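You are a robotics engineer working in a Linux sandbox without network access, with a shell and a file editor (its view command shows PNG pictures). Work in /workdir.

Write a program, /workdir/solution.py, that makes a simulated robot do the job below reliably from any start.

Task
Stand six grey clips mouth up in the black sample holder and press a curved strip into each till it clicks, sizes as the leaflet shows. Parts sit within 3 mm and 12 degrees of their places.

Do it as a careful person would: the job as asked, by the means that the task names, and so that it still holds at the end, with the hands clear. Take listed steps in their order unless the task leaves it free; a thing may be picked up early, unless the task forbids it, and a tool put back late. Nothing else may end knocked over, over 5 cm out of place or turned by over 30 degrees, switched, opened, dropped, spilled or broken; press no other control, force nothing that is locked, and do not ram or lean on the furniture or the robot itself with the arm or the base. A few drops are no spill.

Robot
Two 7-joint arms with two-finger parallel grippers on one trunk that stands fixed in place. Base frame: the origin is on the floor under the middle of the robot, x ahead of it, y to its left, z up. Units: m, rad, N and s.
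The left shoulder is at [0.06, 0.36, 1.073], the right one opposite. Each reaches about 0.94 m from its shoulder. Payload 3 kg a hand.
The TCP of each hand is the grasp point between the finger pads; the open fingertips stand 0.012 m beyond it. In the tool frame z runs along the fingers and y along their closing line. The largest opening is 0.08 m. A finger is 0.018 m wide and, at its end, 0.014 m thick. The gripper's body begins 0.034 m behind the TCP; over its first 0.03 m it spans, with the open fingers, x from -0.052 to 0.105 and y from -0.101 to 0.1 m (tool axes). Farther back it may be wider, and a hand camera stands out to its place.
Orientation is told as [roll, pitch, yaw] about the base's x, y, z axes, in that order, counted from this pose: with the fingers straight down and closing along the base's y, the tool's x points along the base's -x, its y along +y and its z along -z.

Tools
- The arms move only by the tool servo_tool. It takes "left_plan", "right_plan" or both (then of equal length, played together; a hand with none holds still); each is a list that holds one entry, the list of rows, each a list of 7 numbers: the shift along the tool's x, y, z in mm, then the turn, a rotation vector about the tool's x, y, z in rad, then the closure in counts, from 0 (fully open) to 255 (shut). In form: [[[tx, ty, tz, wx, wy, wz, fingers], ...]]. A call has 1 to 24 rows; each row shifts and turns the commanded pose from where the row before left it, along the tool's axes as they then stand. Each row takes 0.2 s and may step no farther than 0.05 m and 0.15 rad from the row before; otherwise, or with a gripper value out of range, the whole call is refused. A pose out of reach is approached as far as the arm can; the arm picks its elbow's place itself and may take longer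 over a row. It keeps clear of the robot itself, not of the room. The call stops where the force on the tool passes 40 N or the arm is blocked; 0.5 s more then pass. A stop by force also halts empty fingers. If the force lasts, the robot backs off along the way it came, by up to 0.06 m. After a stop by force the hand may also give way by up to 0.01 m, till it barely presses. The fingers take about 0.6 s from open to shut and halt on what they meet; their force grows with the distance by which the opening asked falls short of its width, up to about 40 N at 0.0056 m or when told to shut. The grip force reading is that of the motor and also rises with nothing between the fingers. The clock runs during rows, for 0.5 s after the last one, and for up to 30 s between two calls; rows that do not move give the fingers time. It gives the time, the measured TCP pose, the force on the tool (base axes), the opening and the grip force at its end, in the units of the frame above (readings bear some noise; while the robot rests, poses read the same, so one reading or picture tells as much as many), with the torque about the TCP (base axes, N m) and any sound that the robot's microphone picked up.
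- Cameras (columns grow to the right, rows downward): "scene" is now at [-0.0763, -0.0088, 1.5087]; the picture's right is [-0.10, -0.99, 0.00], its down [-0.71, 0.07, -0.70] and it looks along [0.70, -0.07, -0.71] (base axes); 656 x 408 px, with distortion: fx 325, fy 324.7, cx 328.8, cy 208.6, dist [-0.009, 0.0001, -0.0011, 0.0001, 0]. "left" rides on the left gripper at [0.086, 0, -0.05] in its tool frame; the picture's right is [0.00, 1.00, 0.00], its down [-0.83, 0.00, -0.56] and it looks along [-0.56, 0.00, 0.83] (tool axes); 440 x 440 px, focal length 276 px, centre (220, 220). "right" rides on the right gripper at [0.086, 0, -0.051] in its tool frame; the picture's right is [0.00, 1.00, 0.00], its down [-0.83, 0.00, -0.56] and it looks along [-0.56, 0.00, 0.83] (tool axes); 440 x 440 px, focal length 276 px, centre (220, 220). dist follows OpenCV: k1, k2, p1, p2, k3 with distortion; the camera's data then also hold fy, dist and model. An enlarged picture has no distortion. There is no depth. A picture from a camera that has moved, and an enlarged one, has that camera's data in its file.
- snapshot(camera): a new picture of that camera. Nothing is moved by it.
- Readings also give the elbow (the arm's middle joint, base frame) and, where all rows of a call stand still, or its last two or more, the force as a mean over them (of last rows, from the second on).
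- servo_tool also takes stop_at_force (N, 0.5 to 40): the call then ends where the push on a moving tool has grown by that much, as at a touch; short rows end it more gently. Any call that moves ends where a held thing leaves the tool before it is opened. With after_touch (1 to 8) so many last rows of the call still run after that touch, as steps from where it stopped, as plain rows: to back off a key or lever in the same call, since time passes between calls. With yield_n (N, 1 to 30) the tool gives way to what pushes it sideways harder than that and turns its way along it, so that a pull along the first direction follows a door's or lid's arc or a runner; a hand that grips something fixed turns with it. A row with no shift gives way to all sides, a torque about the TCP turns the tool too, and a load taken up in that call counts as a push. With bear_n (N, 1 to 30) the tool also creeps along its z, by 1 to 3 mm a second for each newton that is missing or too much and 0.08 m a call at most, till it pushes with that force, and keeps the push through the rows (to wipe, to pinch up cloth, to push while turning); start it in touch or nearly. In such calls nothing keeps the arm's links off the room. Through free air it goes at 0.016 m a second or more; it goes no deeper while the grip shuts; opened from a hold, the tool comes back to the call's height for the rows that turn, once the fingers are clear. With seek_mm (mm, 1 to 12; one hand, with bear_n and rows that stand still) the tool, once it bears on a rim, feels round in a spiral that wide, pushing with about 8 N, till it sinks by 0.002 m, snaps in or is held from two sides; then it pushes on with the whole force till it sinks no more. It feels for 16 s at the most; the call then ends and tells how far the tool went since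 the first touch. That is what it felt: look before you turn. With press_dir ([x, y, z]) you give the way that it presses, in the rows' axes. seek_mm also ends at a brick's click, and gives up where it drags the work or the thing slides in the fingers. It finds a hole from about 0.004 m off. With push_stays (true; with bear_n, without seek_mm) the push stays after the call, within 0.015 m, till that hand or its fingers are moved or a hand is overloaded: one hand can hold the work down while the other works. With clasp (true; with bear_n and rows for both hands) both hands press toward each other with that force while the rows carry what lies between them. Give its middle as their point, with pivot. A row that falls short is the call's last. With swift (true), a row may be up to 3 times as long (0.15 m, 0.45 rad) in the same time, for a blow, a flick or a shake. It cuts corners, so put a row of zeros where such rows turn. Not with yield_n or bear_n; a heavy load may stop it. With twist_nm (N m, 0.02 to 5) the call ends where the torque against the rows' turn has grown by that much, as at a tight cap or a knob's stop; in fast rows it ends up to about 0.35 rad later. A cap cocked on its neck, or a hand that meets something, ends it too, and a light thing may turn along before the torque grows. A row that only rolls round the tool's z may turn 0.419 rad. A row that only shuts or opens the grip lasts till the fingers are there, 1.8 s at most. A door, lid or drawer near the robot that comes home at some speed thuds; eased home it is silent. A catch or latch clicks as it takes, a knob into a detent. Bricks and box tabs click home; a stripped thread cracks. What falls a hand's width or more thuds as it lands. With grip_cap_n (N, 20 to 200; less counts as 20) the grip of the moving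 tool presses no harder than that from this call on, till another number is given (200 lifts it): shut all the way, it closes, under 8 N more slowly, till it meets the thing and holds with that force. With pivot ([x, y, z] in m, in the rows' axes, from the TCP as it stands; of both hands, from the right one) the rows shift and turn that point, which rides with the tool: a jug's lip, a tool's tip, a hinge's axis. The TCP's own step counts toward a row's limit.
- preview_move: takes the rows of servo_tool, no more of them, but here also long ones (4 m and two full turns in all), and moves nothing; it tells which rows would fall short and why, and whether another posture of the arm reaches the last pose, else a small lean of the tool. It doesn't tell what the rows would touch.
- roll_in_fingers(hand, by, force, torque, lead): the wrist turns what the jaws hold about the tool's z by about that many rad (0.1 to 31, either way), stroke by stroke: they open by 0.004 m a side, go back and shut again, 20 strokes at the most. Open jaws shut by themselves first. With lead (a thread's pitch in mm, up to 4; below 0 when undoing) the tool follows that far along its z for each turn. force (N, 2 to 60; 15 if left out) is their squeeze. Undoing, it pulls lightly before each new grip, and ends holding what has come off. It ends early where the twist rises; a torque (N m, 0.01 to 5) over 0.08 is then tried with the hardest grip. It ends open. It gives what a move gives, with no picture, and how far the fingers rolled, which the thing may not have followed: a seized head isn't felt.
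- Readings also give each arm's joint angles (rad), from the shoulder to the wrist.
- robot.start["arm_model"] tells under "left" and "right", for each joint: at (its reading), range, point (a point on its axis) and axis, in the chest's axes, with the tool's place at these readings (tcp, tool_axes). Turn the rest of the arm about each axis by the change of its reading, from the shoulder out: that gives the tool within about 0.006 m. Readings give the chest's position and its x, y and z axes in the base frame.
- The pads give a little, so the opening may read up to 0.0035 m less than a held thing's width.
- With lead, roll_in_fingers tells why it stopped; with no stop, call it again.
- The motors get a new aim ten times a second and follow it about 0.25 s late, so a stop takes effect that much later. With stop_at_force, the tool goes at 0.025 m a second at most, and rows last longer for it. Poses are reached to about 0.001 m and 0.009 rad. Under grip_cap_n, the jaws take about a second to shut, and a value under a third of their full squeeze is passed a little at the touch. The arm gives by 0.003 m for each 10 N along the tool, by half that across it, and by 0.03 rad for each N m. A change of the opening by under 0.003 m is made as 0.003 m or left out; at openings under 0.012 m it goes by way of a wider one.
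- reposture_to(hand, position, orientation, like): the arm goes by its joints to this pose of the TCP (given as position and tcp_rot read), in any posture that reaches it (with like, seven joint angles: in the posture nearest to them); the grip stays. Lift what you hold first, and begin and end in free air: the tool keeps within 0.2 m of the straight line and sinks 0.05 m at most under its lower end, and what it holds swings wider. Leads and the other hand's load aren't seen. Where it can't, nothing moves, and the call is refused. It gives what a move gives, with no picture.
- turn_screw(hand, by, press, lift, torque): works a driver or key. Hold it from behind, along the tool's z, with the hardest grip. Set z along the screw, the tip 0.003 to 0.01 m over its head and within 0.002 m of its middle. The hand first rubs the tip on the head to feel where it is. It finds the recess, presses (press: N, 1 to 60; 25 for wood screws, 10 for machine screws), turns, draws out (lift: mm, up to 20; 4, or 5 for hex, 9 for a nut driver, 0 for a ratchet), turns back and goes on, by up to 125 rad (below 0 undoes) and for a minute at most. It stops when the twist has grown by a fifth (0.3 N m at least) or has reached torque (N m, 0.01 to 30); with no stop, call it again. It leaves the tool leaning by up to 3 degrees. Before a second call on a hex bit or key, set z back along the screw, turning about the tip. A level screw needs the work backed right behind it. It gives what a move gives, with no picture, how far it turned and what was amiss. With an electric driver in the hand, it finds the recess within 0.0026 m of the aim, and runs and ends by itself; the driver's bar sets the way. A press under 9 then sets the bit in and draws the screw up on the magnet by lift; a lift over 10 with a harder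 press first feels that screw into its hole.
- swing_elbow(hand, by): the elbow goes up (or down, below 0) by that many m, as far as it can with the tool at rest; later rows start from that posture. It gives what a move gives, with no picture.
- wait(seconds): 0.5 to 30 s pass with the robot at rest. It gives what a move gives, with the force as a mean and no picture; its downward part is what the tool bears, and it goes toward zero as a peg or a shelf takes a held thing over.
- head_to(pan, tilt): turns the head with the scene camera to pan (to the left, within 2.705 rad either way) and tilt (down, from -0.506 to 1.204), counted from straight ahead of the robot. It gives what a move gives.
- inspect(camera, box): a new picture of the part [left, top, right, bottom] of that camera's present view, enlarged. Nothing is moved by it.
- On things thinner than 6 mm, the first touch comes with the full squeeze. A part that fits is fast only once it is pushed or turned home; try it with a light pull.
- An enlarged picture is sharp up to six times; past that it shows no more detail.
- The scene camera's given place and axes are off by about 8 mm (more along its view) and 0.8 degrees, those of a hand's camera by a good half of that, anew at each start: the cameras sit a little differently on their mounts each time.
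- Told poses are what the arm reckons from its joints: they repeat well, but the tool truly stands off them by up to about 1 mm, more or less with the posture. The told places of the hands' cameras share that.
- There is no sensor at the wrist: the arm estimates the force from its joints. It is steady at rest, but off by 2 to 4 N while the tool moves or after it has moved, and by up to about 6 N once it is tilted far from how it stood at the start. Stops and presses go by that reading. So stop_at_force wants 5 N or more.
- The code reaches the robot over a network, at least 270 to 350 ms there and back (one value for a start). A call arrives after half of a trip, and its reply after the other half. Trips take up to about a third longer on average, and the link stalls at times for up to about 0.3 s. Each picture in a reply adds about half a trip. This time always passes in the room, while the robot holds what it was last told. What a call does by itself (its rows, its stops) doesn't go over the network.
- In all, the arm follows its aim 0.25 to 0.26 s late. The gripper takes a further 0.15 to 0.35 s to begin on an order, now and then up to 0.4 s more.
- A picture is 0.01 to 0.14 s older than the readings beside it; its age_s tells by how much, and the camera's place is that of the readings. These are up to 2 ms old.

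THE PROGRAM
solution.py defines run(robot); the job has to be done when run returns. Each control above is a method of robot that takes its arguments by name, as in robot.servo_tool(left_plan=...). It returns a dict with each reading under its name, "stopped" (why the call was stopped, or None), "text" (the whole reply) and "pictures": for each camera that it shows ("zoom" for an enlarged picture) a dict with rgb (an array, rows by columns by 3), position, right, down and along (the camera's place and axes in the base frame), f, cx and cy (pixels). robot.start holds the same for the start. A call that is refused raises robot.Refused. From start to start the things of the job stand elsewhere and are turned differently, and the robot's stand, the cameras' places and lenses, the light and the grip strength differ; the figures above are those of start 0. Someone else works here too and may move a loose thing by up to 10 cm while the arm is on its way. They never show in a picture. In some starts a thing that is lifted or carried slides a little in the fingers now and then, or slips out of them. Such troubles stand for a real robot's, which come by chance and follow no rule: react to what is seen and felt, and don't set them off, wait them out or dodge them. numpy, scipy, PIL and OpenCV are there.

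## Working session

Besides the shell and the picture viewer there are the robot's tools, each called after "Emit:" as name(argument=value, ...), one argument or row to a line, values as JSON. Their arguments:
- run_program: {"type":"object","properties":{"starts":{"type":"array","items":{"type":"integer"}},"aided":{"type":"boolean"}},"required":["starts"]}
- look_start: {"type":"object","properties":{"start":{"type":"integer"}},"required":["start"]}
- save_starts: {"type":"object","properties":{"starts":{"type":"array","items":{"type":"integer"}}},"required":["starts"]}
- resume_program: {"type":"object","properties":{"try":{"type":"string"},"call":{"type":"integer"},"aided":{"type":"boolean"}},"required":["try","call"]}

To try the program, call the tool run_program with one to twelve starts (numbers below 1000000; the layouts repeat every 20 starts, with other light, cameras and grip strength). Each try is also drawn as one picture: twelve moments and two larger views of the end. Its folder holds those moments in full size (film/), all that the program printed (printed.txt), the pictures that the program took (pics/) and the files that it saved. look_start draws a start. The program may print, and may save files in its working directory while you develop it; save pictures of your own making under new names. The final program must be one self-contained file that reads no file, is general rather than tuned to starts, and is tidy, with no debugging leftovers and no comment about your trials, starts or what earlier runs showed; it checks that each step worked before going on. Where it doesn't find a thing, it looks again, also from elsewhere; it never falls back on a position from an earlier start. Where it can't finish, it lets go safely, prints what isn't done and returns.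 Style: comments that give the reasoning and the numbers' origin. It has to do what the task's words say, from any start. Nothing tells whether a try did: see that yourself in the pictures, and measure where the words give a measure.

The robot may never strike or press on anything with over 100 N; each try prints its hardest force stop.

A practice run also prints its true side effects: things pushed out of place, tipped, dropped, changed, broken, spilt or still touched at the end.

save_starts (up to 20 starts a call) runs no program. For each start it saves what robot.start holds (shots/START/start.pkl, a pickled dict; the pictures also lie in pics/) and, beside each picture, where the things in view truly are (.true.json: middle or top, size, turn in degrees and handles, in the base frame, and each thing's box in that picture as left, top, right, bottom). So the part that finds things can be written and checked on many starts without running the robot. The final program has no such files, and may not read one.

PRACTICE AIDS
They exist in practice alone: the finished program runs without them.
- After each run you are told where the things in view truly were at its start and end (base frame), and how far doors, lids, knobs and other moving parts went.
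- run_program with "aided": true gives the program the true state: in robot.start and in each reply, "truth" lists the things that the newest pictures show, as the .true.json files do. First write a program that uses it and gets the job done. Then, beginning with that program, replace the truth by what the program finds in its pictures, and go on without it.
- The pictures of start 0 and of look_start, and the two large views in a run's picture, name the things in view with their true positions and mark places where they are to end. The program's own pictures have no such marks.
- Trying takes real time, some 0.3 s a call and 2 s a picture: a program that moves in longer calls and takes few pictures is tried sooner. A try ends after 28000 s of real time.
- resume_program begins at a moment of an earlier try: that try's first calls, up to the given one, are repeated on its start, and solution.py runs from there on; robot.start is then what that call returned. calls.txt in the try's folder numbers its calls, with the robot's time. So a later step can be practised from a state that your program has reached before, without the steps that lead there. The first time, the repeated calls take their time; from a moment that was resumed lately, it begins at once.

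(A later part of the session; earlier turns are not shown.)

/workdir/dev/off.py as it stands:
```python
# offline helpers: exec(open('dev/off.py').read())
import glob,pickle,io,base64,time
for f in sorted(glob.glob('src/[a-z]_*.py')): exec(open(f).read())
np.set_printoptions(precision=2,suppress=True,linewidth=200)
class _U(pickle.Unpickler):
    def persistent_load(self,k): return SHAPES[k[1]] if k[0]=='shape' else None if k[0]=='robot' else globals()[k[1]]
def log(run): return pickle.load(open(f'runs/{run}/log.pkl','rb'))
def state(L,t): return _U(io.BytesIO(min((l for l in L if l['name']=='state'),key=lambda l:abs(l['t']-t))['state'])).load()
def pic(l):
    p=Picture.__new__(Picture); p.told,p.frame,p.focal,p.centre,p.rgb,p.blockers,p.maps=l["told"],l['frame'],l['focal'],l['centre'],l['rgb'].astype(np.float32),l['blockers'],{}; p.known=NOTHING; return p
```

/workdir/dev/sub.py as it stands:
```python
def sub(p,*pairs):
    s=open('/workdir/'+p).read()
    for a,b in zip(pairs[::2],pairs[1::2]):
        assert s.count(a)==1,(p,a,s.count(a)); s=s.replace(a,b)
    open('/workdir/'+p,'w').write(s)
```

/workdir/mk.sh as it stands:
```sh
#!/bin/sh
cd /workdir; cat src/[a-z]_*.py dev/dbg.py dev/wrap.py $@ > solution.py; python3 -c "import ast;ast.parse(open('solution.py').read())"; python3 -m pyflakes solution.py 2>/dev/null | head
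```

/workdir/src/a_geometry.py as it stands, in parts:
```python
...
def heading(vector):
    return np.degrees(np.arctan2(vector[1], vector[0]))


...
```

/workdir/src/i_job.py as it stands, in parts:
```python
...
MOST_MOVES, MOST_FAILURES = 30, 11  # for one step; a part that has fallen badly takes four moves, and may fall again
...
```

```bash
cd /workdir; cat src/h_*.py src/i_*.py
```

```text
# ---------------------------------------------------------------------------
# Choosing grips and places
# ---------------------------------------------------------------------------

# A part is tipped by a quarter turn about the closing line: gripped with the camera 44 degrees up, it is
# set down with the camera 46 degrees down. The camera then hangs below the fingertips, beyond the table's edge.
TIPPING_PITCH = -46
OFF_TABLE = 0.8  # how far the fingertips stay over the table: a lying clip is only 4.4 mm high
NUDGE = 14.0     # how far a part is pushed out of a corner: a finger's thickness
MOST_LEAN = 48   # degrees from the vertical at which the hand's connector meets the table
PAD_CORNERS = np.array([(-9, 0, 9), (-6, 0, 12), (6, 0, 12), (9, 0, 9)])  # 18 mm wide, with chamfers of 3 mm
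PAD_SHIFTS = np.array([(x, 0, z) for x in np.arange(-12, 12.1, 1.0) for z in np.arange(-12, 12.1, 0.75)])


def grips_for(part, up, pinch, side, pitch, free_foot, anchor=None):
    """(cost, grip) for the pads' possible places on the part, if the tool is to have this pitch once up points up.

    A grip needs 12 square mm on each pad. It is the cheaper the more contact it has, the nearer it is to the
    anchor and the more upright the hand is.
    """
    across = side * pinch.line
    rotation = np.column_stack([np.cross(across, up), across, up]) @ turn(y=pitch) @ FINGERS_DOWN
    rises = part.frame[2, :3] @ rotation
    if abs(across @ up) > 0.1 or abs(rises[1]) > 0.4 or -rises[2] < np.cos(np.radians(MOST_LEAN)):
        return []
    origins = (pinch.touch.mean(0) if anchor is None else anchor) + (PAD_SHIFTS - [0, 0, 6]) @ rotation.T
    x, _, z = ((pinch.touch - origins[:, None]) @ rotation).transpose(2, 0, 1)
    on_pad = (abs(x) < 9) & (z > -5) & (z < 12) & (abs(x) + z < 18)
    contact = on_pad.sum(1) * (on_pad & (z < 12 - pinch.depth)).any(1)
    pads, body = origins[:, None] + PAD_CORNERS @ rotation.T, corners(part.shape.hull)
    bare_now, bare_then = ((pads @ way).min(1) - (body @ way).min() for way in (part.frame[2, :3], up))
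    costs = 0.3 * np.linalg.norm(PAD_SHIFTS, axis=1) + 200 / np.maximum(contact, 1) + 0.08 * abs(pitch)
    return [(costs[index] + 6 * pinch.depth, Grip(pinch, pose(origins[index], rotation)))
            for index in np.nonzero((contact >= 12) & (bare_now >= 1) & (bare_then >= free_foot))[0]]


def fitting_grips(part):
    """Grips with which the part can go straight to its goal, the camera facing it as the leaflet does."""
    shape = part.shape
    return [option for pitch in (0, -8, 8, -16, 16, -24, 24)
            for option in grips_for(part, UP, shape.pinches[0], 1, pitch, shape.free_foot, shape.grip_point)]


def tipping_grips(part):
    """(side up, grips) for each rest that is one tip nearer to the goal."""
    return [(up, [option for pinch in part.shape.pinches for side in (1, -1)
                  for option in grips_for(part, up, pinch, side, TIPPING_PITCH, OFF_TABLE - part.shape.fall)])
            for tips, up in part.shape.rests if tips == part.rest[0] - 1]


def carrying_grips(part):
    return [option for pinch in part.shape.pinches for side in (1, -1) for pitch in (0, -15, 15, 30)
            for option in grips_for(part, part.rest[1], pinch, side, pitch, OFF_TABLE)]


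def onward_grips(part):
    return fitting_grips(part) or [option for _, options in tipping_grips(part) for option in options]


def strokes(part, angle):
    """(cost, start, end) of pushes with this heading. Low ones through the middle with an upright hand are best.

    The shut fingertips are 18 by 29 mm. They start 4 mm short of the first point of the part in their track.
    """
    way, side, _ = turn(z=angle).T
    points = apply(part.frame, part.shape.points) - part.middle
    for across, offset in itertools.product(range(0, 360, 90), range(-30, 31, 3)):
        length, width = (14.5, 9) if across % 180 else (9, 14.5)
        if len(met := points[abs(points @ side - offset) < width - 2]):
            tip = part.middle + offset * side + ((met @ way).min() - length - 4) * way
            yaw = MIDDLE_YAW + wrapped(angle + across - MIDDLE_YAW)
            for rise, pitch in itertools.product((2.5, 5, 7.5), (0, 12, 24, 36)):
                pads = apply(tool_frame([0, 0, 0, yaw, pitch, 0]), PAD_CORNERS)
                start = np.r_[(tip - pads.mean(0))[:2], part.bottom + rise - pads[:, 2].min(), yaw, pitch, 0]
                cost = 0.2 * abs(offset) + 0.3 * rise + 0.1 * pitch + 0.01 * abs(yaw)
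                yield cost, start, start + np.r_[(4 + NUDGE) * way, 0, 0, 0]


class Planner:
    """Finds the next move of a part: to its goal, onto another side, or to where there is room for either."""

    def __init__(self, arm, bench):
        self.arm, self.bench = arm, bench

    def reaches(self, *tools):
        stances = [stance_of(tool) for tool in tools]
        over = self.bench.height + 130
        return min(map(self.bench.forearm_gap, tools)) > LEAST_GAP and self.arm.reaches(
            [waypoint for stance in stances for waypoint in (at_height(stance, over), stance, at_height(stance, over))])

    def free_grips(self, part, options, slack, goal=None):
        """The grips that have room at the part and at its goal and that the arm reaches, cheapest first."""
        obstacles, unreachable = self.bench.obstacles([part]), []
        queue = [(cost, index, False) for index, (cost, _) in enumerate(options)]
        heapq.heapify(queue)
        while queue:
            cost, index, judged = heapq.heappop(queue)
            grip = options[index][1]
            frames = [part.frame] if goal is None else [part.frame, goal]
            if not judged:
                gap = min(room_for(frame, grip, obstacles, slack * (frame is part.frame)) for frame in frames)
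                if gap > LEAST_GAP:
                    heapq.heappush(queue, (cost + 3 * (2.5 - gap), index, True))
            elif not any(np.allclose(grip.tool[:3, :3], rotation) for rotation in unreachable):
                unreachable.append(grip.tool[:3, :3])  # one grip of each direction is enough
                if self.reaches(*[frame @ grip.tool for frame in frames]):
                    yield grip

    def place_for(self, part, grip, up, next_grips=None):
        """A free place to rest the part with this side up, with room for the best of the next_grips of it there.

        Places near the part, a bounce (90 mm) from the table's open edges and with little turning of the wrist are
        preferred. They keep 40 mm from the edges and a finger's thickness from other things. Where the arm doesn't
        reach, the neighbours are passed over too.
        """
        bench, shape = self.bench, part.shape
        obstacles, things = bench.obstacles([part]), bench.things([part])
        model = Part(shape, resting(shape, up, np.zeros(3)))
        fall = max(OFF_TABLE - apply(model.frame @ grip.tool, PAD_CORNERS)[:, 2].min(), 0)
        grips = [Grip(grip.pinch, pose(fall * up) @ grip.tool)]
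        if next_grips:
            grips += [each for _, each in sorted(next_grips(model), key=lambda option: option[0])[:1]]
        yaws = [stance_of(model.frame @ each.tool)[3] for each in grips]
        low, high = bench.limits + [[40], [-40]]
        options = []
        for x, y, yaw in itertools.product(*map(np.arange, low, high, (25, 25)), range(-90, 181, 30)):
            spot, angle = bench.spot(x, y), bench.yaw + yaw - yaws[0]
            swing = abs(yaw) + abs(wrapped(yaws[-1] + angle))
            brink = max(90 - min([x, y] - bench.limits[0]), 0)
            options.append((np.linalg.norm(spot - part.middle) + 1.5 * swing + 2 * brink, x, y, angle))
        refusals = []
        for _, x, y, angle in sorted(options):
            place = pose(bench.spot(x, y), turn(z=angle)) @ model.frame
            if (clearance(placed(place, shape.hull), things, 13) < 12
                    or any(room_for(place, each, obstacles, slack=4) < 1.5 for each in grips)
                    or any(old == angle and np.hypot(x - old_x, y - old_y) < 70 for old_x, old_y, old in refusals)):
                continue
            if self.reaches(*[place @ each.tool for each in grips]):
                return place
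            refusals.append((x, y, angle))
        return None

    def nudge_for(self, part):
        """Two stances between which the shut fingertips push the part to where it is easier to grip; or None."""
        bench, options = self.bench, []
        obstacles, grips = bench.obstacles([part]), [grip for _, grip in carrying_grips(part)[::12]]
        for angle in range(0, 360, 30):
            moved = pose(NUDGE * turn(z=angle)[:, 0]) @ part.frame
            solid = placed(raised(moved, 1), part.shape.hull)
            if bench.covers(apply(moved, part.shape.middle), 30) and clearance(solid, bench.things([part])) > -1:
                room = np.mean([max(room_for(moved, grip, obstacles), -6) for grip in grips] or [0])
                room += clearance(solid, bench.eaves(), LEAST_GAP)
                options += [(cost - 10 * room, start, end) for cost, start, end in strokes(part, angle)]
        for _, start, end in sorted(options, key=lambda option: option[0]):
            way = [at_height(start, start[2] + HOVER), start, end, at_height(end, end[2] + HOVER)]
            first, last = (placed(tool_frame(stance), hand_solid(0)) for stance in (start, end))
            if (clearance(first, part.solid) > LEAST_GAP and clearance(last, part.solid) < -2
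                    and all(clearance(placed(tool_frame(stance), hand_solid(0)), obstacles) > LEAST_GAP
                            for stance in subdivided(way, 8, 1)) and self.reaches(tool_frame(start))):
                return start, end
        return None

    def next_move(self, part, goal, slack):
        """(grip, place), where the place may be the goal; or None. slack is extra room round the fingers."""
        if clearance(part.solid, self.bench.eaves()) < LEAST_GAP:
            return None
        for grip in self.free_grips(part, fitting_grips(part), slack, goal):
            return grip, goal
        tips = [(*tip, then) for then in (onward_grips, carrying_grips, None) for tip in tipping_grips(part)]
        for up, options, next_grips in [*tips, (part.rest[1], carrying_grips(part), onward_grips)]:
            for grip in itertools.islice(self.free_grips(part, options, slack), 4):
                if (place := self.place_for(part, grip, up, next_grips)) is not None:
                    return grip, place
        return None


# ---------------------------------------------------------------------------
# The job
# ---------------------------------------------------------------------------

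# The leaflet's order: all clips from left to right, then two short, two medium and two long strips.
STEPS = [(CLIP, index) for index in range(6)] + [(STRIPS[index // 2], index) for index in range(6)]
MOST_PUSH = 38.0                    # N; the arm stops itself at 40
MOST_MOVES, MOST_FAILURES = 30, 11  # for one step; a part that has fallen badly takes four moves, and may fall again


def mouth_down(picture, frame):
    """Whether the clip at this frame is the other way up. While a clip lies flat, its two ends look alike."""
    as_known, turned_over = (evidence(edge_hits(CLIP, fit(CLIP, each, [picture], np.ones(6), (3, 2, 2)), [picture]))
                             for each in (frame, turned(frame, CLIP.middle, (0, 180, 0))))
    return turned_over > as_known


class Job:
    def __init__(self, robot):
        self.robot, self.arm = robot, Arm(robot, 'right')
        self.bench = self.worker = self.planner = None
        self.unsure = True  # whether there may be parts that are not known

    def prepare(self):
        idle = Arm(self.robot, 'left')
        idle.go(np.array([400, 420, max(idle.aim[2], 1050), 0, 0, 0]))  # before its own shoulder, out of the way
        self.bench = find_bench(self.robot, self.arm)
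        self.worker, self.planner = Worker(self.arm, self.bench), Planner(self.arm, self.bench)

    def look_at(self, index, height, radius, subjects):
        """A close picture over a socket. It is tied to the socket, which takes out the arm's and camera's errors."""
        socket = self.bench.socket(index)
        picture = self.arm.close_up(apply(socket, height * UP), radius, self.bench.things(subjects))
        blockers = picture.blockers
        picture.blockers = np.vstack([self.arm.fingers, solid_of(self.bench.parts)])
        picture = tied(picture, SOCKET, socket)
        if support(edge_hits(SOCKET, socket, [picture])) < SEEN:
            raise Setback('the socket is not to be seen')
        picture.blockers = blockers
        return picture

    def feel_foot(self, index):
        """Stand the held part on the holder before or behind the socket, to learn how far it reaches below the hand."""
        bench, worker, part = self.bench, self.worker, self.worker.part
        places = [pose(bench.holder[:3, 0] * x) @ bench.goal(part.shape, index) for x in (-16, 14)]
        place = max(places, key=lambda place: min(worker.gap([stance_of(raised(place, 4) @ worker.grip.tool)]), 1))
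        worker.travel(stance_of(raised(place, 12) @ worker.grip.tool))
        if worker.lower(22) > 21:
            raise Setback(f'the {part.shape.name} is not felt in the fingers')
        self.arm.shift(-1.5 * UP)  # the stop has backed off a little
        part.frame = worker.held_frame
        worker.note_held(raised(part.frame, bench.holder[2, 3] - part.bottom))

    def hover(self, index, target, subjects):
        """Bring the held part over its socket and see how it truly sits in the fingers. Gives the picture.

        A picture leaves open where along the line of sight the part is; the height found by touch settles that.
        Between the pads it can only have slid or twisted about the closing line. If it has by much, it is not
        where the picture shows it well, so the whole is done again.
        """
        worker, part = self.worker, self.worker.part
        line, twist = worker.grip.pinch.line, part.shape.twist
        for _ in range(3):
            self.feel_foot(index)
            worker.travel(stance_of(target @ worker.grip.tool))
            part.frame = worker.held_frame
            bottom = part.bottom
            picture = self.look_at(index, bottom - self.bench.holder[2, 3], 21, [part, *subjects])
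            guesses = [pose(x * self.bench.holder[:3, 0]) @ turned(part.frame, worker.grip.tool[:3, 3], angle * line)
                       for x in range(-6, 7, 3) for angle in range(-twist, twist + 1, 5)]
            spread = np.r_[np.full(3, 2.0), 0.4 * (1 - abs(line)) + (0.01 + twist / 5) * abs(line)]
            quality, part.frame = locate(part.shape, guesses, [picture], 4, spread, tries=6)
            if quality < GLIMPSED:
                raise Setback(f'the {part.shape.name} is not seen in the fingers')
            worker.note_held(slid(part.frame, part.frame[:3, 3], picture.eye, bottom - part.bottom))
            if abs(difference(target, part.frame)).max() < 5:
                break
        return picture

    def seen_fitted(self, part, index, picture):
        """Whether the picture shows the part at its goal, within about the task's limits. Notes where exactly it is."""
        goal = self.bench.goal(part.shape, index)
        quality, frame = locate(part.shape, [goal], [picture], 3, [1, 1, 1, 3, 3, 3])
        part.frame = slid(frame, apply(frame, part.shape.middle), picture.eye, goal[2, 3] - frame[2, 3])
        error = abs(difference(goal, frame))
        return quality > SEEN and error[:3].max() < 3.5 and error[3:].max() < CLIP_LEAN

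    def leave_fitted(self, index):
        """Let go of the part at its goal. Tells whether it is seen to stay there."""
        part = self.worker.part
        part.frame = self.bench.goal(part.shape, index)
        self.worker.release(25)
        picture = self.look_at(index, min(part.shape.middle[2], 16), min(part.shape.radius + 9, 30), [part])
        return self.seen_fitted(part, index, picture)

    def review(self):
        """Check that the fitted strips stand in their places. One not seen from any side is lost with its clip."""
        bench = self.bench
        doubtful = bench.fitted_strips()
        for yaws in ((0, -35), (15, 45)):
            if doubtful:
                matches = read_row(self.worker, bench.holder, [part.frame for part in doubtful], 4, yaws)
                doubtful = [part for part, match in zip(doubtful, matches)
                            if match.shape is not part.shape or match.support < SEEN]
        bench.parts = [part for part in bench.parts if part.socket not in [strip.socket for strip in doubtful]]

    def stand_clip(self, index):
        """Lower the held clip into its socket. If it stands on the rim instead, feel round for the opening."""
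        worker, clip, goal = self.worker, self.worker.part, self.bench.goal(CLIP, index)
        for _ in range(4):
            if mouth_down(self.hover(index, raised(goal, SOCKET_HEIGHT + 4), []), clip.frame):
                raise Setback('the clip is held mouth down')
            tool = raised(goal, SOCKET_HEIGHT + 2) @ worker.grip.tool
            self.arm.go(stance_of(tool))
            worker.align(tool, inverse(worker.grip.tool)[:3, 3], np.array([0.55, 0.55, 1.2]))
            worker.lower(SOCKET_HEIGHT + 8)
            if worker.held_frame[2, 3] - goal[2, 3] > 2:
                self.arm.seek(SEEK_PUSH, 3)
            worker.check_load()
            if worker.held_frame[2, 3] - goal[2, 3] < 2:
                if not self.leave_fitted(index):
                    raise Setback('the clip does not stand as it should')
                clip.socket = index
                return
        raise Setback('the clip does not go into its socket')

    def enter_clip(self, mouth, roll):
        """Thread the held strip into the mouth (a frame). Tells whether it got down to the catch.

        The slot is only 0.3 mm wider than the strip, less than the arm's scatter. So the strip is rolled, one
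        corner dips in and slides up to its guide, and then the other drops in. The clip's slotted face is 4 mm
        taller than the band across its back. The strip is laid against that face, which leads it past the band.
        The steps are (towards the band, along the slot, over the mouth, roll); the catch is 10 mm down.
        """
        worker, arm = self.worker, self.arm

        def tool(x, y, z, angle=0):
            return mouth @ pose([x, y * np.sign(roll), z], turn(x=angle)) @ worker.grip.tool

        def feel(*steps):
            arm.follow([stance_of(tool(*step)) + trim for step in steps], step=1.5, stop_at_force=TOUCH + 2)
            return mouth[2, 3] - worker.held_frame[2, 3]

        start = tool(0.3, 1, 3, roll)
        arm.go(stance_of(start), step=4)
        worker.align(start, inverse(worker.grip.tool)[:3, 3], np.array([0.55, 0.55, 1]))
        trim = arm.aim - stance_of(start)
        if all(feel((0.3, before, -1.5, roll), (0.3, after, -1.5, roll), (0.3, after, -3.5, roll)) < 1.5
               for before, after in ((1, -1.5), (-1.5, -2.5))):
            return False
        feel((0.3, 0, -3.5), (-1, 0, -3.5))
        if feel((-1, 0, -8)) < 6 and feel((-2, 0, -3.5), (-2, 0, -8)) < 6:
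            return False
        return feel((-0.3, 0, -8), (-0.3, 0, -18)) > 9.9

    def press_home(self):
        """Push harder step by step till the click is heard.

        The arm gives sideways under the push, by up to 4 mm. Each step takes that back, to keep the push straight.
        """
        arm, start = self.arm, self.arm.tool[:2, 3]
        for _ in range(16):
            if arm.heard_snap or arm.force[2] > MOST_PUSH or arm.shift([*(start - arm.tool[:2, 3]), -2], step=1.2):
                break
        return arm.heard_snap

    def press_strip(self, index):
        """Thread the held strip into its clip and press it home. If need be, shift it or lead with the other corner."""
        bench, worker = self.bench, self.worker
        strip, clip, socket = worker.part, bench.fitted(index, clip=True), bench.socket(index)
        for roll, offset in ((7, 0), (7, 0.5), (-7, 0), (-7, -0.5)):
            # From 9 mm over the clip, the strip's end is seen clear of the holder's back edge.
            picture = self.hover(index, raised(socket, CLIP.size[2] + 9), [clip])
            picture.blockers = np.vstack([picture.blockers, strip.solid])
            if not self.seen_fitted(clip, index, picture):
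                bench.parts.remove(clip)
                raise Setback('the clip is no longer in its socket')
            mouth = pose(apply(clip.frame, [0, offset, CLIP.size[2]]), socket[:3, :3])
            if self.enter_clip(mouth, roll) and self.press_home():
                strip.socket = index  # it has clicked, so pulling at it again would lift the clip out
                if not self.leave_fitted(index) or not self.undone():
                    self.review()
                return
            worker.check_load()
            self.arm.follow([at_height(self.arm.aim, self.arm.tool[2, 3] + 16)], step=3)
        raise Setback('the strip does not click into its clip')

    def choose(self, shape, goal, failures):
        """(part, grip, place) of the next move. Parts in the way of the row go first, lying ones last.

        After repeated failures the fingers get more room, where that can be had. If no part can be gripped,
        one is pushed out of its corner, and all are looked for anew.
        """
        bench = self.bench
        row = placed(bench.holder, boxes((-16, 16, -120, 120, 4, 40)))
        parts = sorted(bench.loose(shape), key=lambda part: (part.rest[0], np.linalg.norm(part.middle - goal[:3, 3])))
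        parts = [part for part in parts if clearance(part.solid, row) < 0] or parts
        for slack, part in itertools.product(sorted({1.5 * min(failures, 3), 0}, reverse=True), parts):
            if move := self.planner.next_move(part, goal, slack):
                return part, *move
        stances = next(filter(None, map(self.planner.nudge_for, parts)), None)
        bench.parts = [part for part in bench.parts if part not in parts]
        if stances:
            self.worker.nudge(*stances)
        raise Setback(f'no {shape.name} is found that the hand can take')

    def advance(self, shape, index, failures):
        """Move one part a step towards this socket."""
        bench, worker, goal = self.bench, self.worker, self.bench.goal(shape, index)
        if self.unsure or not bench.loose(shape):
            survey(worker)
            self.unsure = False
        part, grip, place = self.choose(shape, goal, failures)
        try:
            worker.pick(part, grip)
            if place is not goal:
                worker.put(place)
            elif shape is CLIP:
                self.stand_clip(index)
            else:
                self.press_strip(index)
        except (Setback, self.robot.Refused):
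            self.let_go()
            if part.socket is None:
                bench.parts.remove(part)
            raise

    def let_go(self):
        """Free the hand. What it holds goes back to its slot or to a free place; failing that, straight down."""
        worker, arm, part = self.worker, self.arm, self.worker.part
        arm.follow([at_height(arm.aim, arm.tool[2, 3] + 15)], step=5)
        if part and arm.opening > SHUT:
            part.frame = worker.held_frame
            with contextlib.suppress(Setback, self.robot.Refused):
                place = self.planner.place_for(part, worker.grip, part.rest[1]) if part.slot is None else part.slot
                if place is not None:
                    worker.put(place)
        if worker.part and arm.opening > SHUT:
            worker.lower(arm.tool[2, 3] - self.bench.height)
            worker.release()
        worker.part = worker.grip = None
        arm.set_opening(30)

    def undone(self):
        return [(shape, index) for shape, index in STEPS
                if self.bench is None or not self.bench.fitted(index, shape is CLIP)]

    def work(self):
        moves, failures = collections.Counter(), collections.Counter()
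        while self.undone() and moves[step := self.undone()[0]] < MOST_MOVES:
            moves[step] += 1
            try:
                self.advance(*step, failures[step])
            except (Setback, self.robot.Refused):
                failures[step] += 1
                self.unsure = True
                if failures[step] > MOST_FAILURES:
                    raise

    def withdraw(self):
        if self.bench:
            self.arm.follow([at_height(self.arm.aim, max(self.arm.aim[2], self.bench.height + 220))])


def run(robot):
    job = Job(robot)
    try:
        job.prepare()
        job.work()
    except (Setback, robot.Refused) as trouble:
        print('Stopped:', trouble)
    job.withdraw()
    for shape, index in job.undone():
        print(f'Not done: the {shape.name} at place {index + 1} from the left.')
```

```bash
cd /workdir; cp -r src old/src_052; cat dev/dbg.py | head -150; cat dev/wrap.py; cat dev/sum.sh dev/o.sh; cat dev/lane.py
```

```text
import pickle
LOG=[]
OUT=open('out.txt','w')
np.set_printoptions(suppress=True,linewidth=200,precision=2)
NOW={'t':0,'setbacks':0}
LAST={'q':None}
class Abort(BaseException): pass
MAX_SETBACKS,MAX_TIME=5,2200
def say(*a): print('%6.1f'%NOW['t'],*a,file=OUT,flush=True)
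def note(name,**kw): LOG.append(dict(name=name,t=NOW['t'],**kw))
_enlarge=Arm.enlarge
def _enl(self,*a,**k):
    import sys
    p=_enlarge(self,*a,**k); f=sys._getframe(1)
    while f.f_code.co_name in("close_up","<listcomp>","<genexpr>","view","look_at","w"): f=f.f_back
    p.entry=dict(name=f.f_code.co_name,t=NOW['t'],side=self.side,rgb=p.rgb.astype(np.uint8),told=p.told,frame=p.frame,focal=p.focal,centre=p.centre,blockers=p.blockers,drawn=[],tool=self.tool,opening=self.opening,text='',fits=[])
    LOG.append(p.entry); return p
Arm.enlarge=_enl
_read=Arm._read
def _rd(self,reply):
    _read(self,reply); NOW['t']=reply['time']
    if reply.get('stopped'): say('STOP',self.side,self.tool[:3,3],self.force,reply['stopped'][30:95])
    for ln in reply['text'].split('\n'):
        if 'leant' in ln or 'touch' in ln and 'since' not in ln: say('CONTACT',ln,self.stance if hasattr(self,'aim') else '')
    if reply.get('heard'): say('HEARD',reply['heard'])
    if NOW['t']>MAX_TIME: raise Abort('time')
Arm._read=_rd
_reaches=Arm.reaches
def _rch(self,stances):
    r=_reaches(self,stances)
    if not r: say('unreachable',np.round(stances[-1]))
    return r
Arm.reaches=_rch
def _mark(p,shape,frame,q):
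    if hasattr(p,'entry'):
        p.entry['drawn']=p.entry['drawn'][-3:]+[p.outline(shape,frame)[1]]; p.entry['text']+=' %.2f'%q; p.entry['frame']=p.frame
        p.entry['fits'].append((getattr(shape,'name','thing'),frame,p.frame,p.blockers))
_locate=locate
def locate(shape,frames,pictures,*a,**k):
    r=_locate(shape,frames,pictures,*a,**k); LAST['q']=round(float(r[0]),2)
    for p in pictures: _mark(p,shape,r[1],r[0])
    return r
_recognise=recognise
def recognise(shape,frames,pictures,*a,**k):
    r=_recognise(shape,frames,pictures,*a,**k); m=max(r,key=lambda m:m.evidence)
    LAST['q']='%.2f/%.0f rival %.0f n=%d'%(m.support,m.evidence,max([o.evidence for o in r if angle_between(o.frame,m.frame)>30],default=0),len(pictures))
    for p in pictures: _mark(tied(p,shape,m.frame),shape,m.frame,m.support)
    return r
_init=Setback.__init__
def _si(self,*a):
    _init(self,*a); say('SETBACK',*a,'q',LAST['q']); NOW['setbacks']+=1
    if NOW['setbacks']>=MAX_SETBACKS: raise Abort('setbacks')
Setback.__init__=_si
def save(): pickle.dump(LOG,open('log.pkl','wb'))
def truth(robot):
    T=robot.snapshot(camera='scene').get('truth'); return T['things'] if isinstance(T,dict) else T

_go=Arm.go
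def _g(self,*stances,**k):
    try: return _go(self,*stances,**k)
    finally:
        if abs(self.stance-stances[-1]).max()>2.5: say('OFF',self.stance,'want',stances[-1],self.reply[self.side+'_joint angles'],self.opening,self.reply['text'][-200:].replace('\n',' ') if self.reply['stopped'] is None else '')
Arm.go=_g
_ar=Arm.arrives
def _arr(self,*stances,**k):
    r=_ar(self,*stances,**k)
    if not r: say('SHORT by',self.stance-stances[-1],'want',stances[-1],self.reply[self.side+'_joint angles'])
    return r
Arm.arrives=_arr

import functools,traceback,time as _time
def _fmt(p): 
    f=p.frame; return f"{p.shape.name} at {p.middle} up={f[2,:3]} yaw={heading(f[:3,0]):.0f}"
def trace(owner,name,before=None,after=None):
    fn=getattr(owner,name) if owner else globals()[name]
    def w(*a,**k):
        if before: say(name,before(*a,**k))
        t0=_time.process_time(); r=fn(*a,**k)
        if after: say(name,'->',after(r,*a,**k),'(%.1fs)'%(_time.process_time()-t0))
        return r
    if owner: setattr(owner,name,w)
    else: globals()[name]=w
trace(None,'examine',after=lambda r,w,p,s:f"{p} => {_fmt(r) if r else None} q={LAST.get('m')}")
_mp=match_parts
def match_parts(bench,shapes,pictures,spot,leaning):
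    r=_mp(bench,shapes,pictures,spot,leaning)
    if r:
        m=max(r,key=lambda m:m.evidence); LAST['m']='%.2f/%.0f rival %.0f n=%d%s'%(m.support,m.evidence,max([o.evidence for o in r if angle_between(o.frame,m.frame)>30 or o.shape is not m.shape],default=0),len(pictures),' lean'*leaning)
        for p in pictures: _mark(tied(p,m.shape,m.frame),m.shape,m.frame,m.support)
    else: LAST['m']='nothing n=%d'%len(pictures)
    return r
trace(None,'read_row',after=lambda r,*a,**k:[(m.shape.name[0],round(float(m.support),2)) for m in r])
trace(None,'read_rack',after=lambda r,w:[(p.shape.name[0],int(p.middle[1])) for p in w.bench.parts if p.shape is not CLIP])
trace(None,'find_bench',after=lambda B,r,A:f"{B.holder[:3,3]} yaw {B.yaw:.2f} lim {B.limits.ravel()} mount {A.mount}")
trace(None,'grey_patches',after=lambda r,*a:len(r))
trace(Planner,'next_move',after=lambda r,s,p,g,sl:f"{_fmt(p)} slack {sl}: "+(f"w={r[0].pinch.width} pick {stance_of(p.frame@r[0].tool)} to {'GOAL' if r[1] is g else stance_of(r[1]@r[0].tool)}" if r else 'NONE'))
trace(Worker,'pick',after=lambda r,w,p,g:f"q={LAST['q']} {p.middle} w={w.arm.opening:.1f} dev {difference(g.tool,w.grip.tool)} j {w.arm.reply['right_joint angles']}")
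_nh=Worker.note_held
def nh(self,frame):
    import sys
    who=sys._getframe(1).f_code.co_name
    say(who,'moved by',difference(self.held_frame,frame),'free fit',difference(frame,self.part.frame)[:3] if who=='hover' else '','q',LAST['q'],'F',self.arm.force,'w %.1f'%self.arm.opening); _nh(self,frame)
Worker.note_held=nh
trace(Worker,'align',after=lambda r,w,t,p,tol:apply(t,p)-apply(w.arm.tool,p))
trace(Worker,'lower',after=lambda r,w,d,**k:f"{r:.1f}/{d:.1f} F={w.arm.force}"+foot(w))
def foot(w):
    if not w.part: return ''
    p=apply(inverse(w.bench.holder),w.held_frame[:3,3]); p[1]-=ROW[np.argmin(abs(ROW-p[1]))]; return f" foot {p}"
JOB=[]
_sk=Arm.seek
def sk(self,*a):
    w=JOB[-1].worker; a0=self.aim.copy(); _sk(self,*a); t=self.reply['text']; say('SEEK',foot(w),'F',self.force,'stance',self.stance-a0,'|',t[:t.find('time:')].replace('\n',' ')[:400],[k for k in self.reply if not k.startswith(('left','right'))])
    if w.part: self.close_up(w.held_frame[:3,3],14)
Arm.seek=sk
trace(Job,'press_home',after=lambda r,j:f"{r} F={j.arm.force} foot z {j.worker.held_frame[2,3]-j.bench.holder[2,3]:.1f}")
trace(Job,'seen_fitted',after=lambda r,j,p,i,pic:f"{r} {p.shape.name} {i} q={LAST['q']} {difference(j.bench.goal(p.shape,i),p.frame)}")
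_cl=Worker.check_load
def cl(self):
    if self.part and not self.holds(self.grip.pinch): say('opening',self.arm.opening,'for',self.grip.pinch.width)
    _cl(self)
Worker.check_load=cl
trace(Planner,'nudge_for',after=lambda r,s,p:f'{_fmt(p)} {r}')
trace(Worker,'nudge',after=lambda r,w,a,b:w.arm.stance)
_run=run
def run(robot):
    try: _run(robot)
    except Abort as a: say('ABORT',a)
    except Exception: say(traceback.format_exc()); raise
    finally: say('END'); save()

import io,base64
class _P(pickle.Pickler):
    def persistent_id(self,o):
        if isinstance(o,Shape): return ('shape',SHAPES.index(o))
        if o is _P.robot: return ('robot',0)
        if isinstance(o,type) and o.__name__ in ('Job','Arm','Worker','Planner','Bench','Part','Grip','Pinch'): return ('class',o.__name__)
class _U(pickle.Unpickler):
    def persistent_load(self,k): return SHAPES[k[1]] if k[0]=='shape' else _P.robot if k[0]=='robot' else globals()[k[1]]
def dump_state(job):
    _P.robot=job.robot; r=job.arm.reply; job.arm.reply={k:v for k,v in r.items() if k!='pictures'}
    b=io.BytesIO(); _P(b).dump(job); job.arm.reply=r; note('state',state=b.getvalue())
def load_state(robot,data):
    _P.robot=robot; return _U(io.BytesIO(base64.b64decode(data))).load()
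_adv=Job.advance
def adv(self,*a):
    JOB[:]=[self]; dump_state(self); say('== STEP',a[0].name,a[1]); return _adv(self,*a)
Job.advance=adv

_fo=Arm.follow
def fo(self,*a,**k):
    import sys
    r=_fo(self,*a,**k)
    if sys._getframe(1).f_code.co_name=='feel': say('  feel',foot(JOB[-1].worker),'roll %.1f'%self.stance[5],'F',self.force,'STOPPED' if r else '')
    return r
Arm.follow=fo
trace(Job,'enter_clip',after=lambda r,j,m,roll:(r,j.arm.close_up(m[:3,3],14) and ''))
_sh=Arm.shift
def sh(self,*a,**k):
    import sys
    r=_sh(self,*a,**k)
    if sys._getframe(1).f_code.co_name=='press_home': say('  press',foot(JOB[-1].worker),'F',self.force,'pitch %.1f'%self.stance[4],'STOPPED' if r else '')
    return r
Arm.shift=sh
trace(Arm,'swing_elbow',after=lambda r,a,h:(h,a.reply['right_joint angles']))
_ro=Worker.route
def ro(self,goal):
    t0=_time.process_time(); r=_ro(self,goal)
    if self.part and r: say('carry',self.part.shape.name,'tip height %.0f'%(max(s[2] for s in sum(r,[]))-self.bench.height-12),'legs',[len(l) for l in r],'(%.1fs)'%(_time.process_time()-t0))
    return r
Worker.route=ro
#!/bin/sh
for d in runs/$1_*; do echo "--- $d $(grep -c 'enter_clip.*True' $d/out.txt)/$(grep -c 'enter_clip' $d/out.txt) entries; snap F: $(grep press_home $d/out.txt | sed 's/.*-> //; s/F=\[.* \([-0-9.]*\) *\] foot z/\1/; s/True //; s/(.*//' | tr '\n' '|')"
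grep  "SETBACK\|CONTACT\|ABORT\|HEARD [^s]\|swing_el.*-150\|Traceback\|Error\|NONE\|passed 40" $d/out.txt | cut -c1-170; cat $d/printed.txt; done
#!/bin/sh
grep -v "feel\|  press\|align\|seen_fitted\|hover moved\|force on the tool changed\|enter_clip\|HEARD snap\|lower ->\|grey_patches\|read_rack\|swing_elbow" runs/$1/out.txt | sed 's/  */ /g; s/\[ /[/g; s/\(\.[0-9]\)[0-9]*/\1/g; s/ j \[.*//' | cut -c1-${2:-230}
exec(open('dev/off.py').read())
L=log('048_start72'); J=state(L,613); B=J.bench; A=J.arm; A.reaches=lambda s:True
fits=[f for l in L if l['name']=='examine' and l['t']<640 for f in l['fits']]
part=settled(B,Part(STRIPS[2],fits[-1][1])); B.parts.append(part)
def draw(solids,name='pics/plan.png',s=4):
    im=np.full((300*s,260*s,3),255,np.uint8)
    for solid,col in solids:
        for c in corners(solid):
            p=apply(inverse(B.holder),c); px=np.c_[(130-p[:,1])*s,(200-p[:,0])*s].astype(np.int32)
            cv2.polylines(im,[cv2.convexHull(px)],True,col,1)
    cv2.imwrite(name,im[60*s:240*s])
```

```bash
cd /workdir/dev; cat > /tmp/e.py <<'E'
from sub import sub
sub('src/h_plan.py',
'''    """(cost, start, end) of pushes with this heading. Low ones through the middle with an upright hand are best.

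    The shut fingertips are 18 by 29 mm. They start 4 mm short of the first point of the part in their track.
''','''    """(cost, start, end) of pushes with this heading. Low ones through the middle with an upright hand are best.

    The shut fingertips are 18 by 29 mm. They start 4 mm short of the first point of the part in their track.
    A track that misses the middle mostly spins the part.
''',
"cost = 0.2 * abs(offset) + 0.3 * rise + 0.1 * pitch + 0.01 * abs(yaw)",
"cost = 0.2 * abs(offset) + 2 * max(abs(offset) - width, 0) + 0.3 * rise + 0.1 * pitch + 0.01 * abs(yaw)")
sub('src/i_job.py','MOST_MOVES, MOST_FAILURES = 30, 11','MOST_MOVES, MOST_FAILURES = 36, 15')
E
PYTHONPATH=. python3 /tmp/e.py; cd ..; python3 dev/lint.py; cat /tmp/m.py; ./mk.sh /tmp/m.py; awk 'length>120' src/*.py
```

```text
unused ['_', 'run']
undefined set()
blank lines before ----||def pose(position=(0, 0, 0), rotat
blank lines before ----||def boxes(*spans):|    """The soli
1779 lines
MAX_SETBACKS,MAX_TIME=12,3000
```

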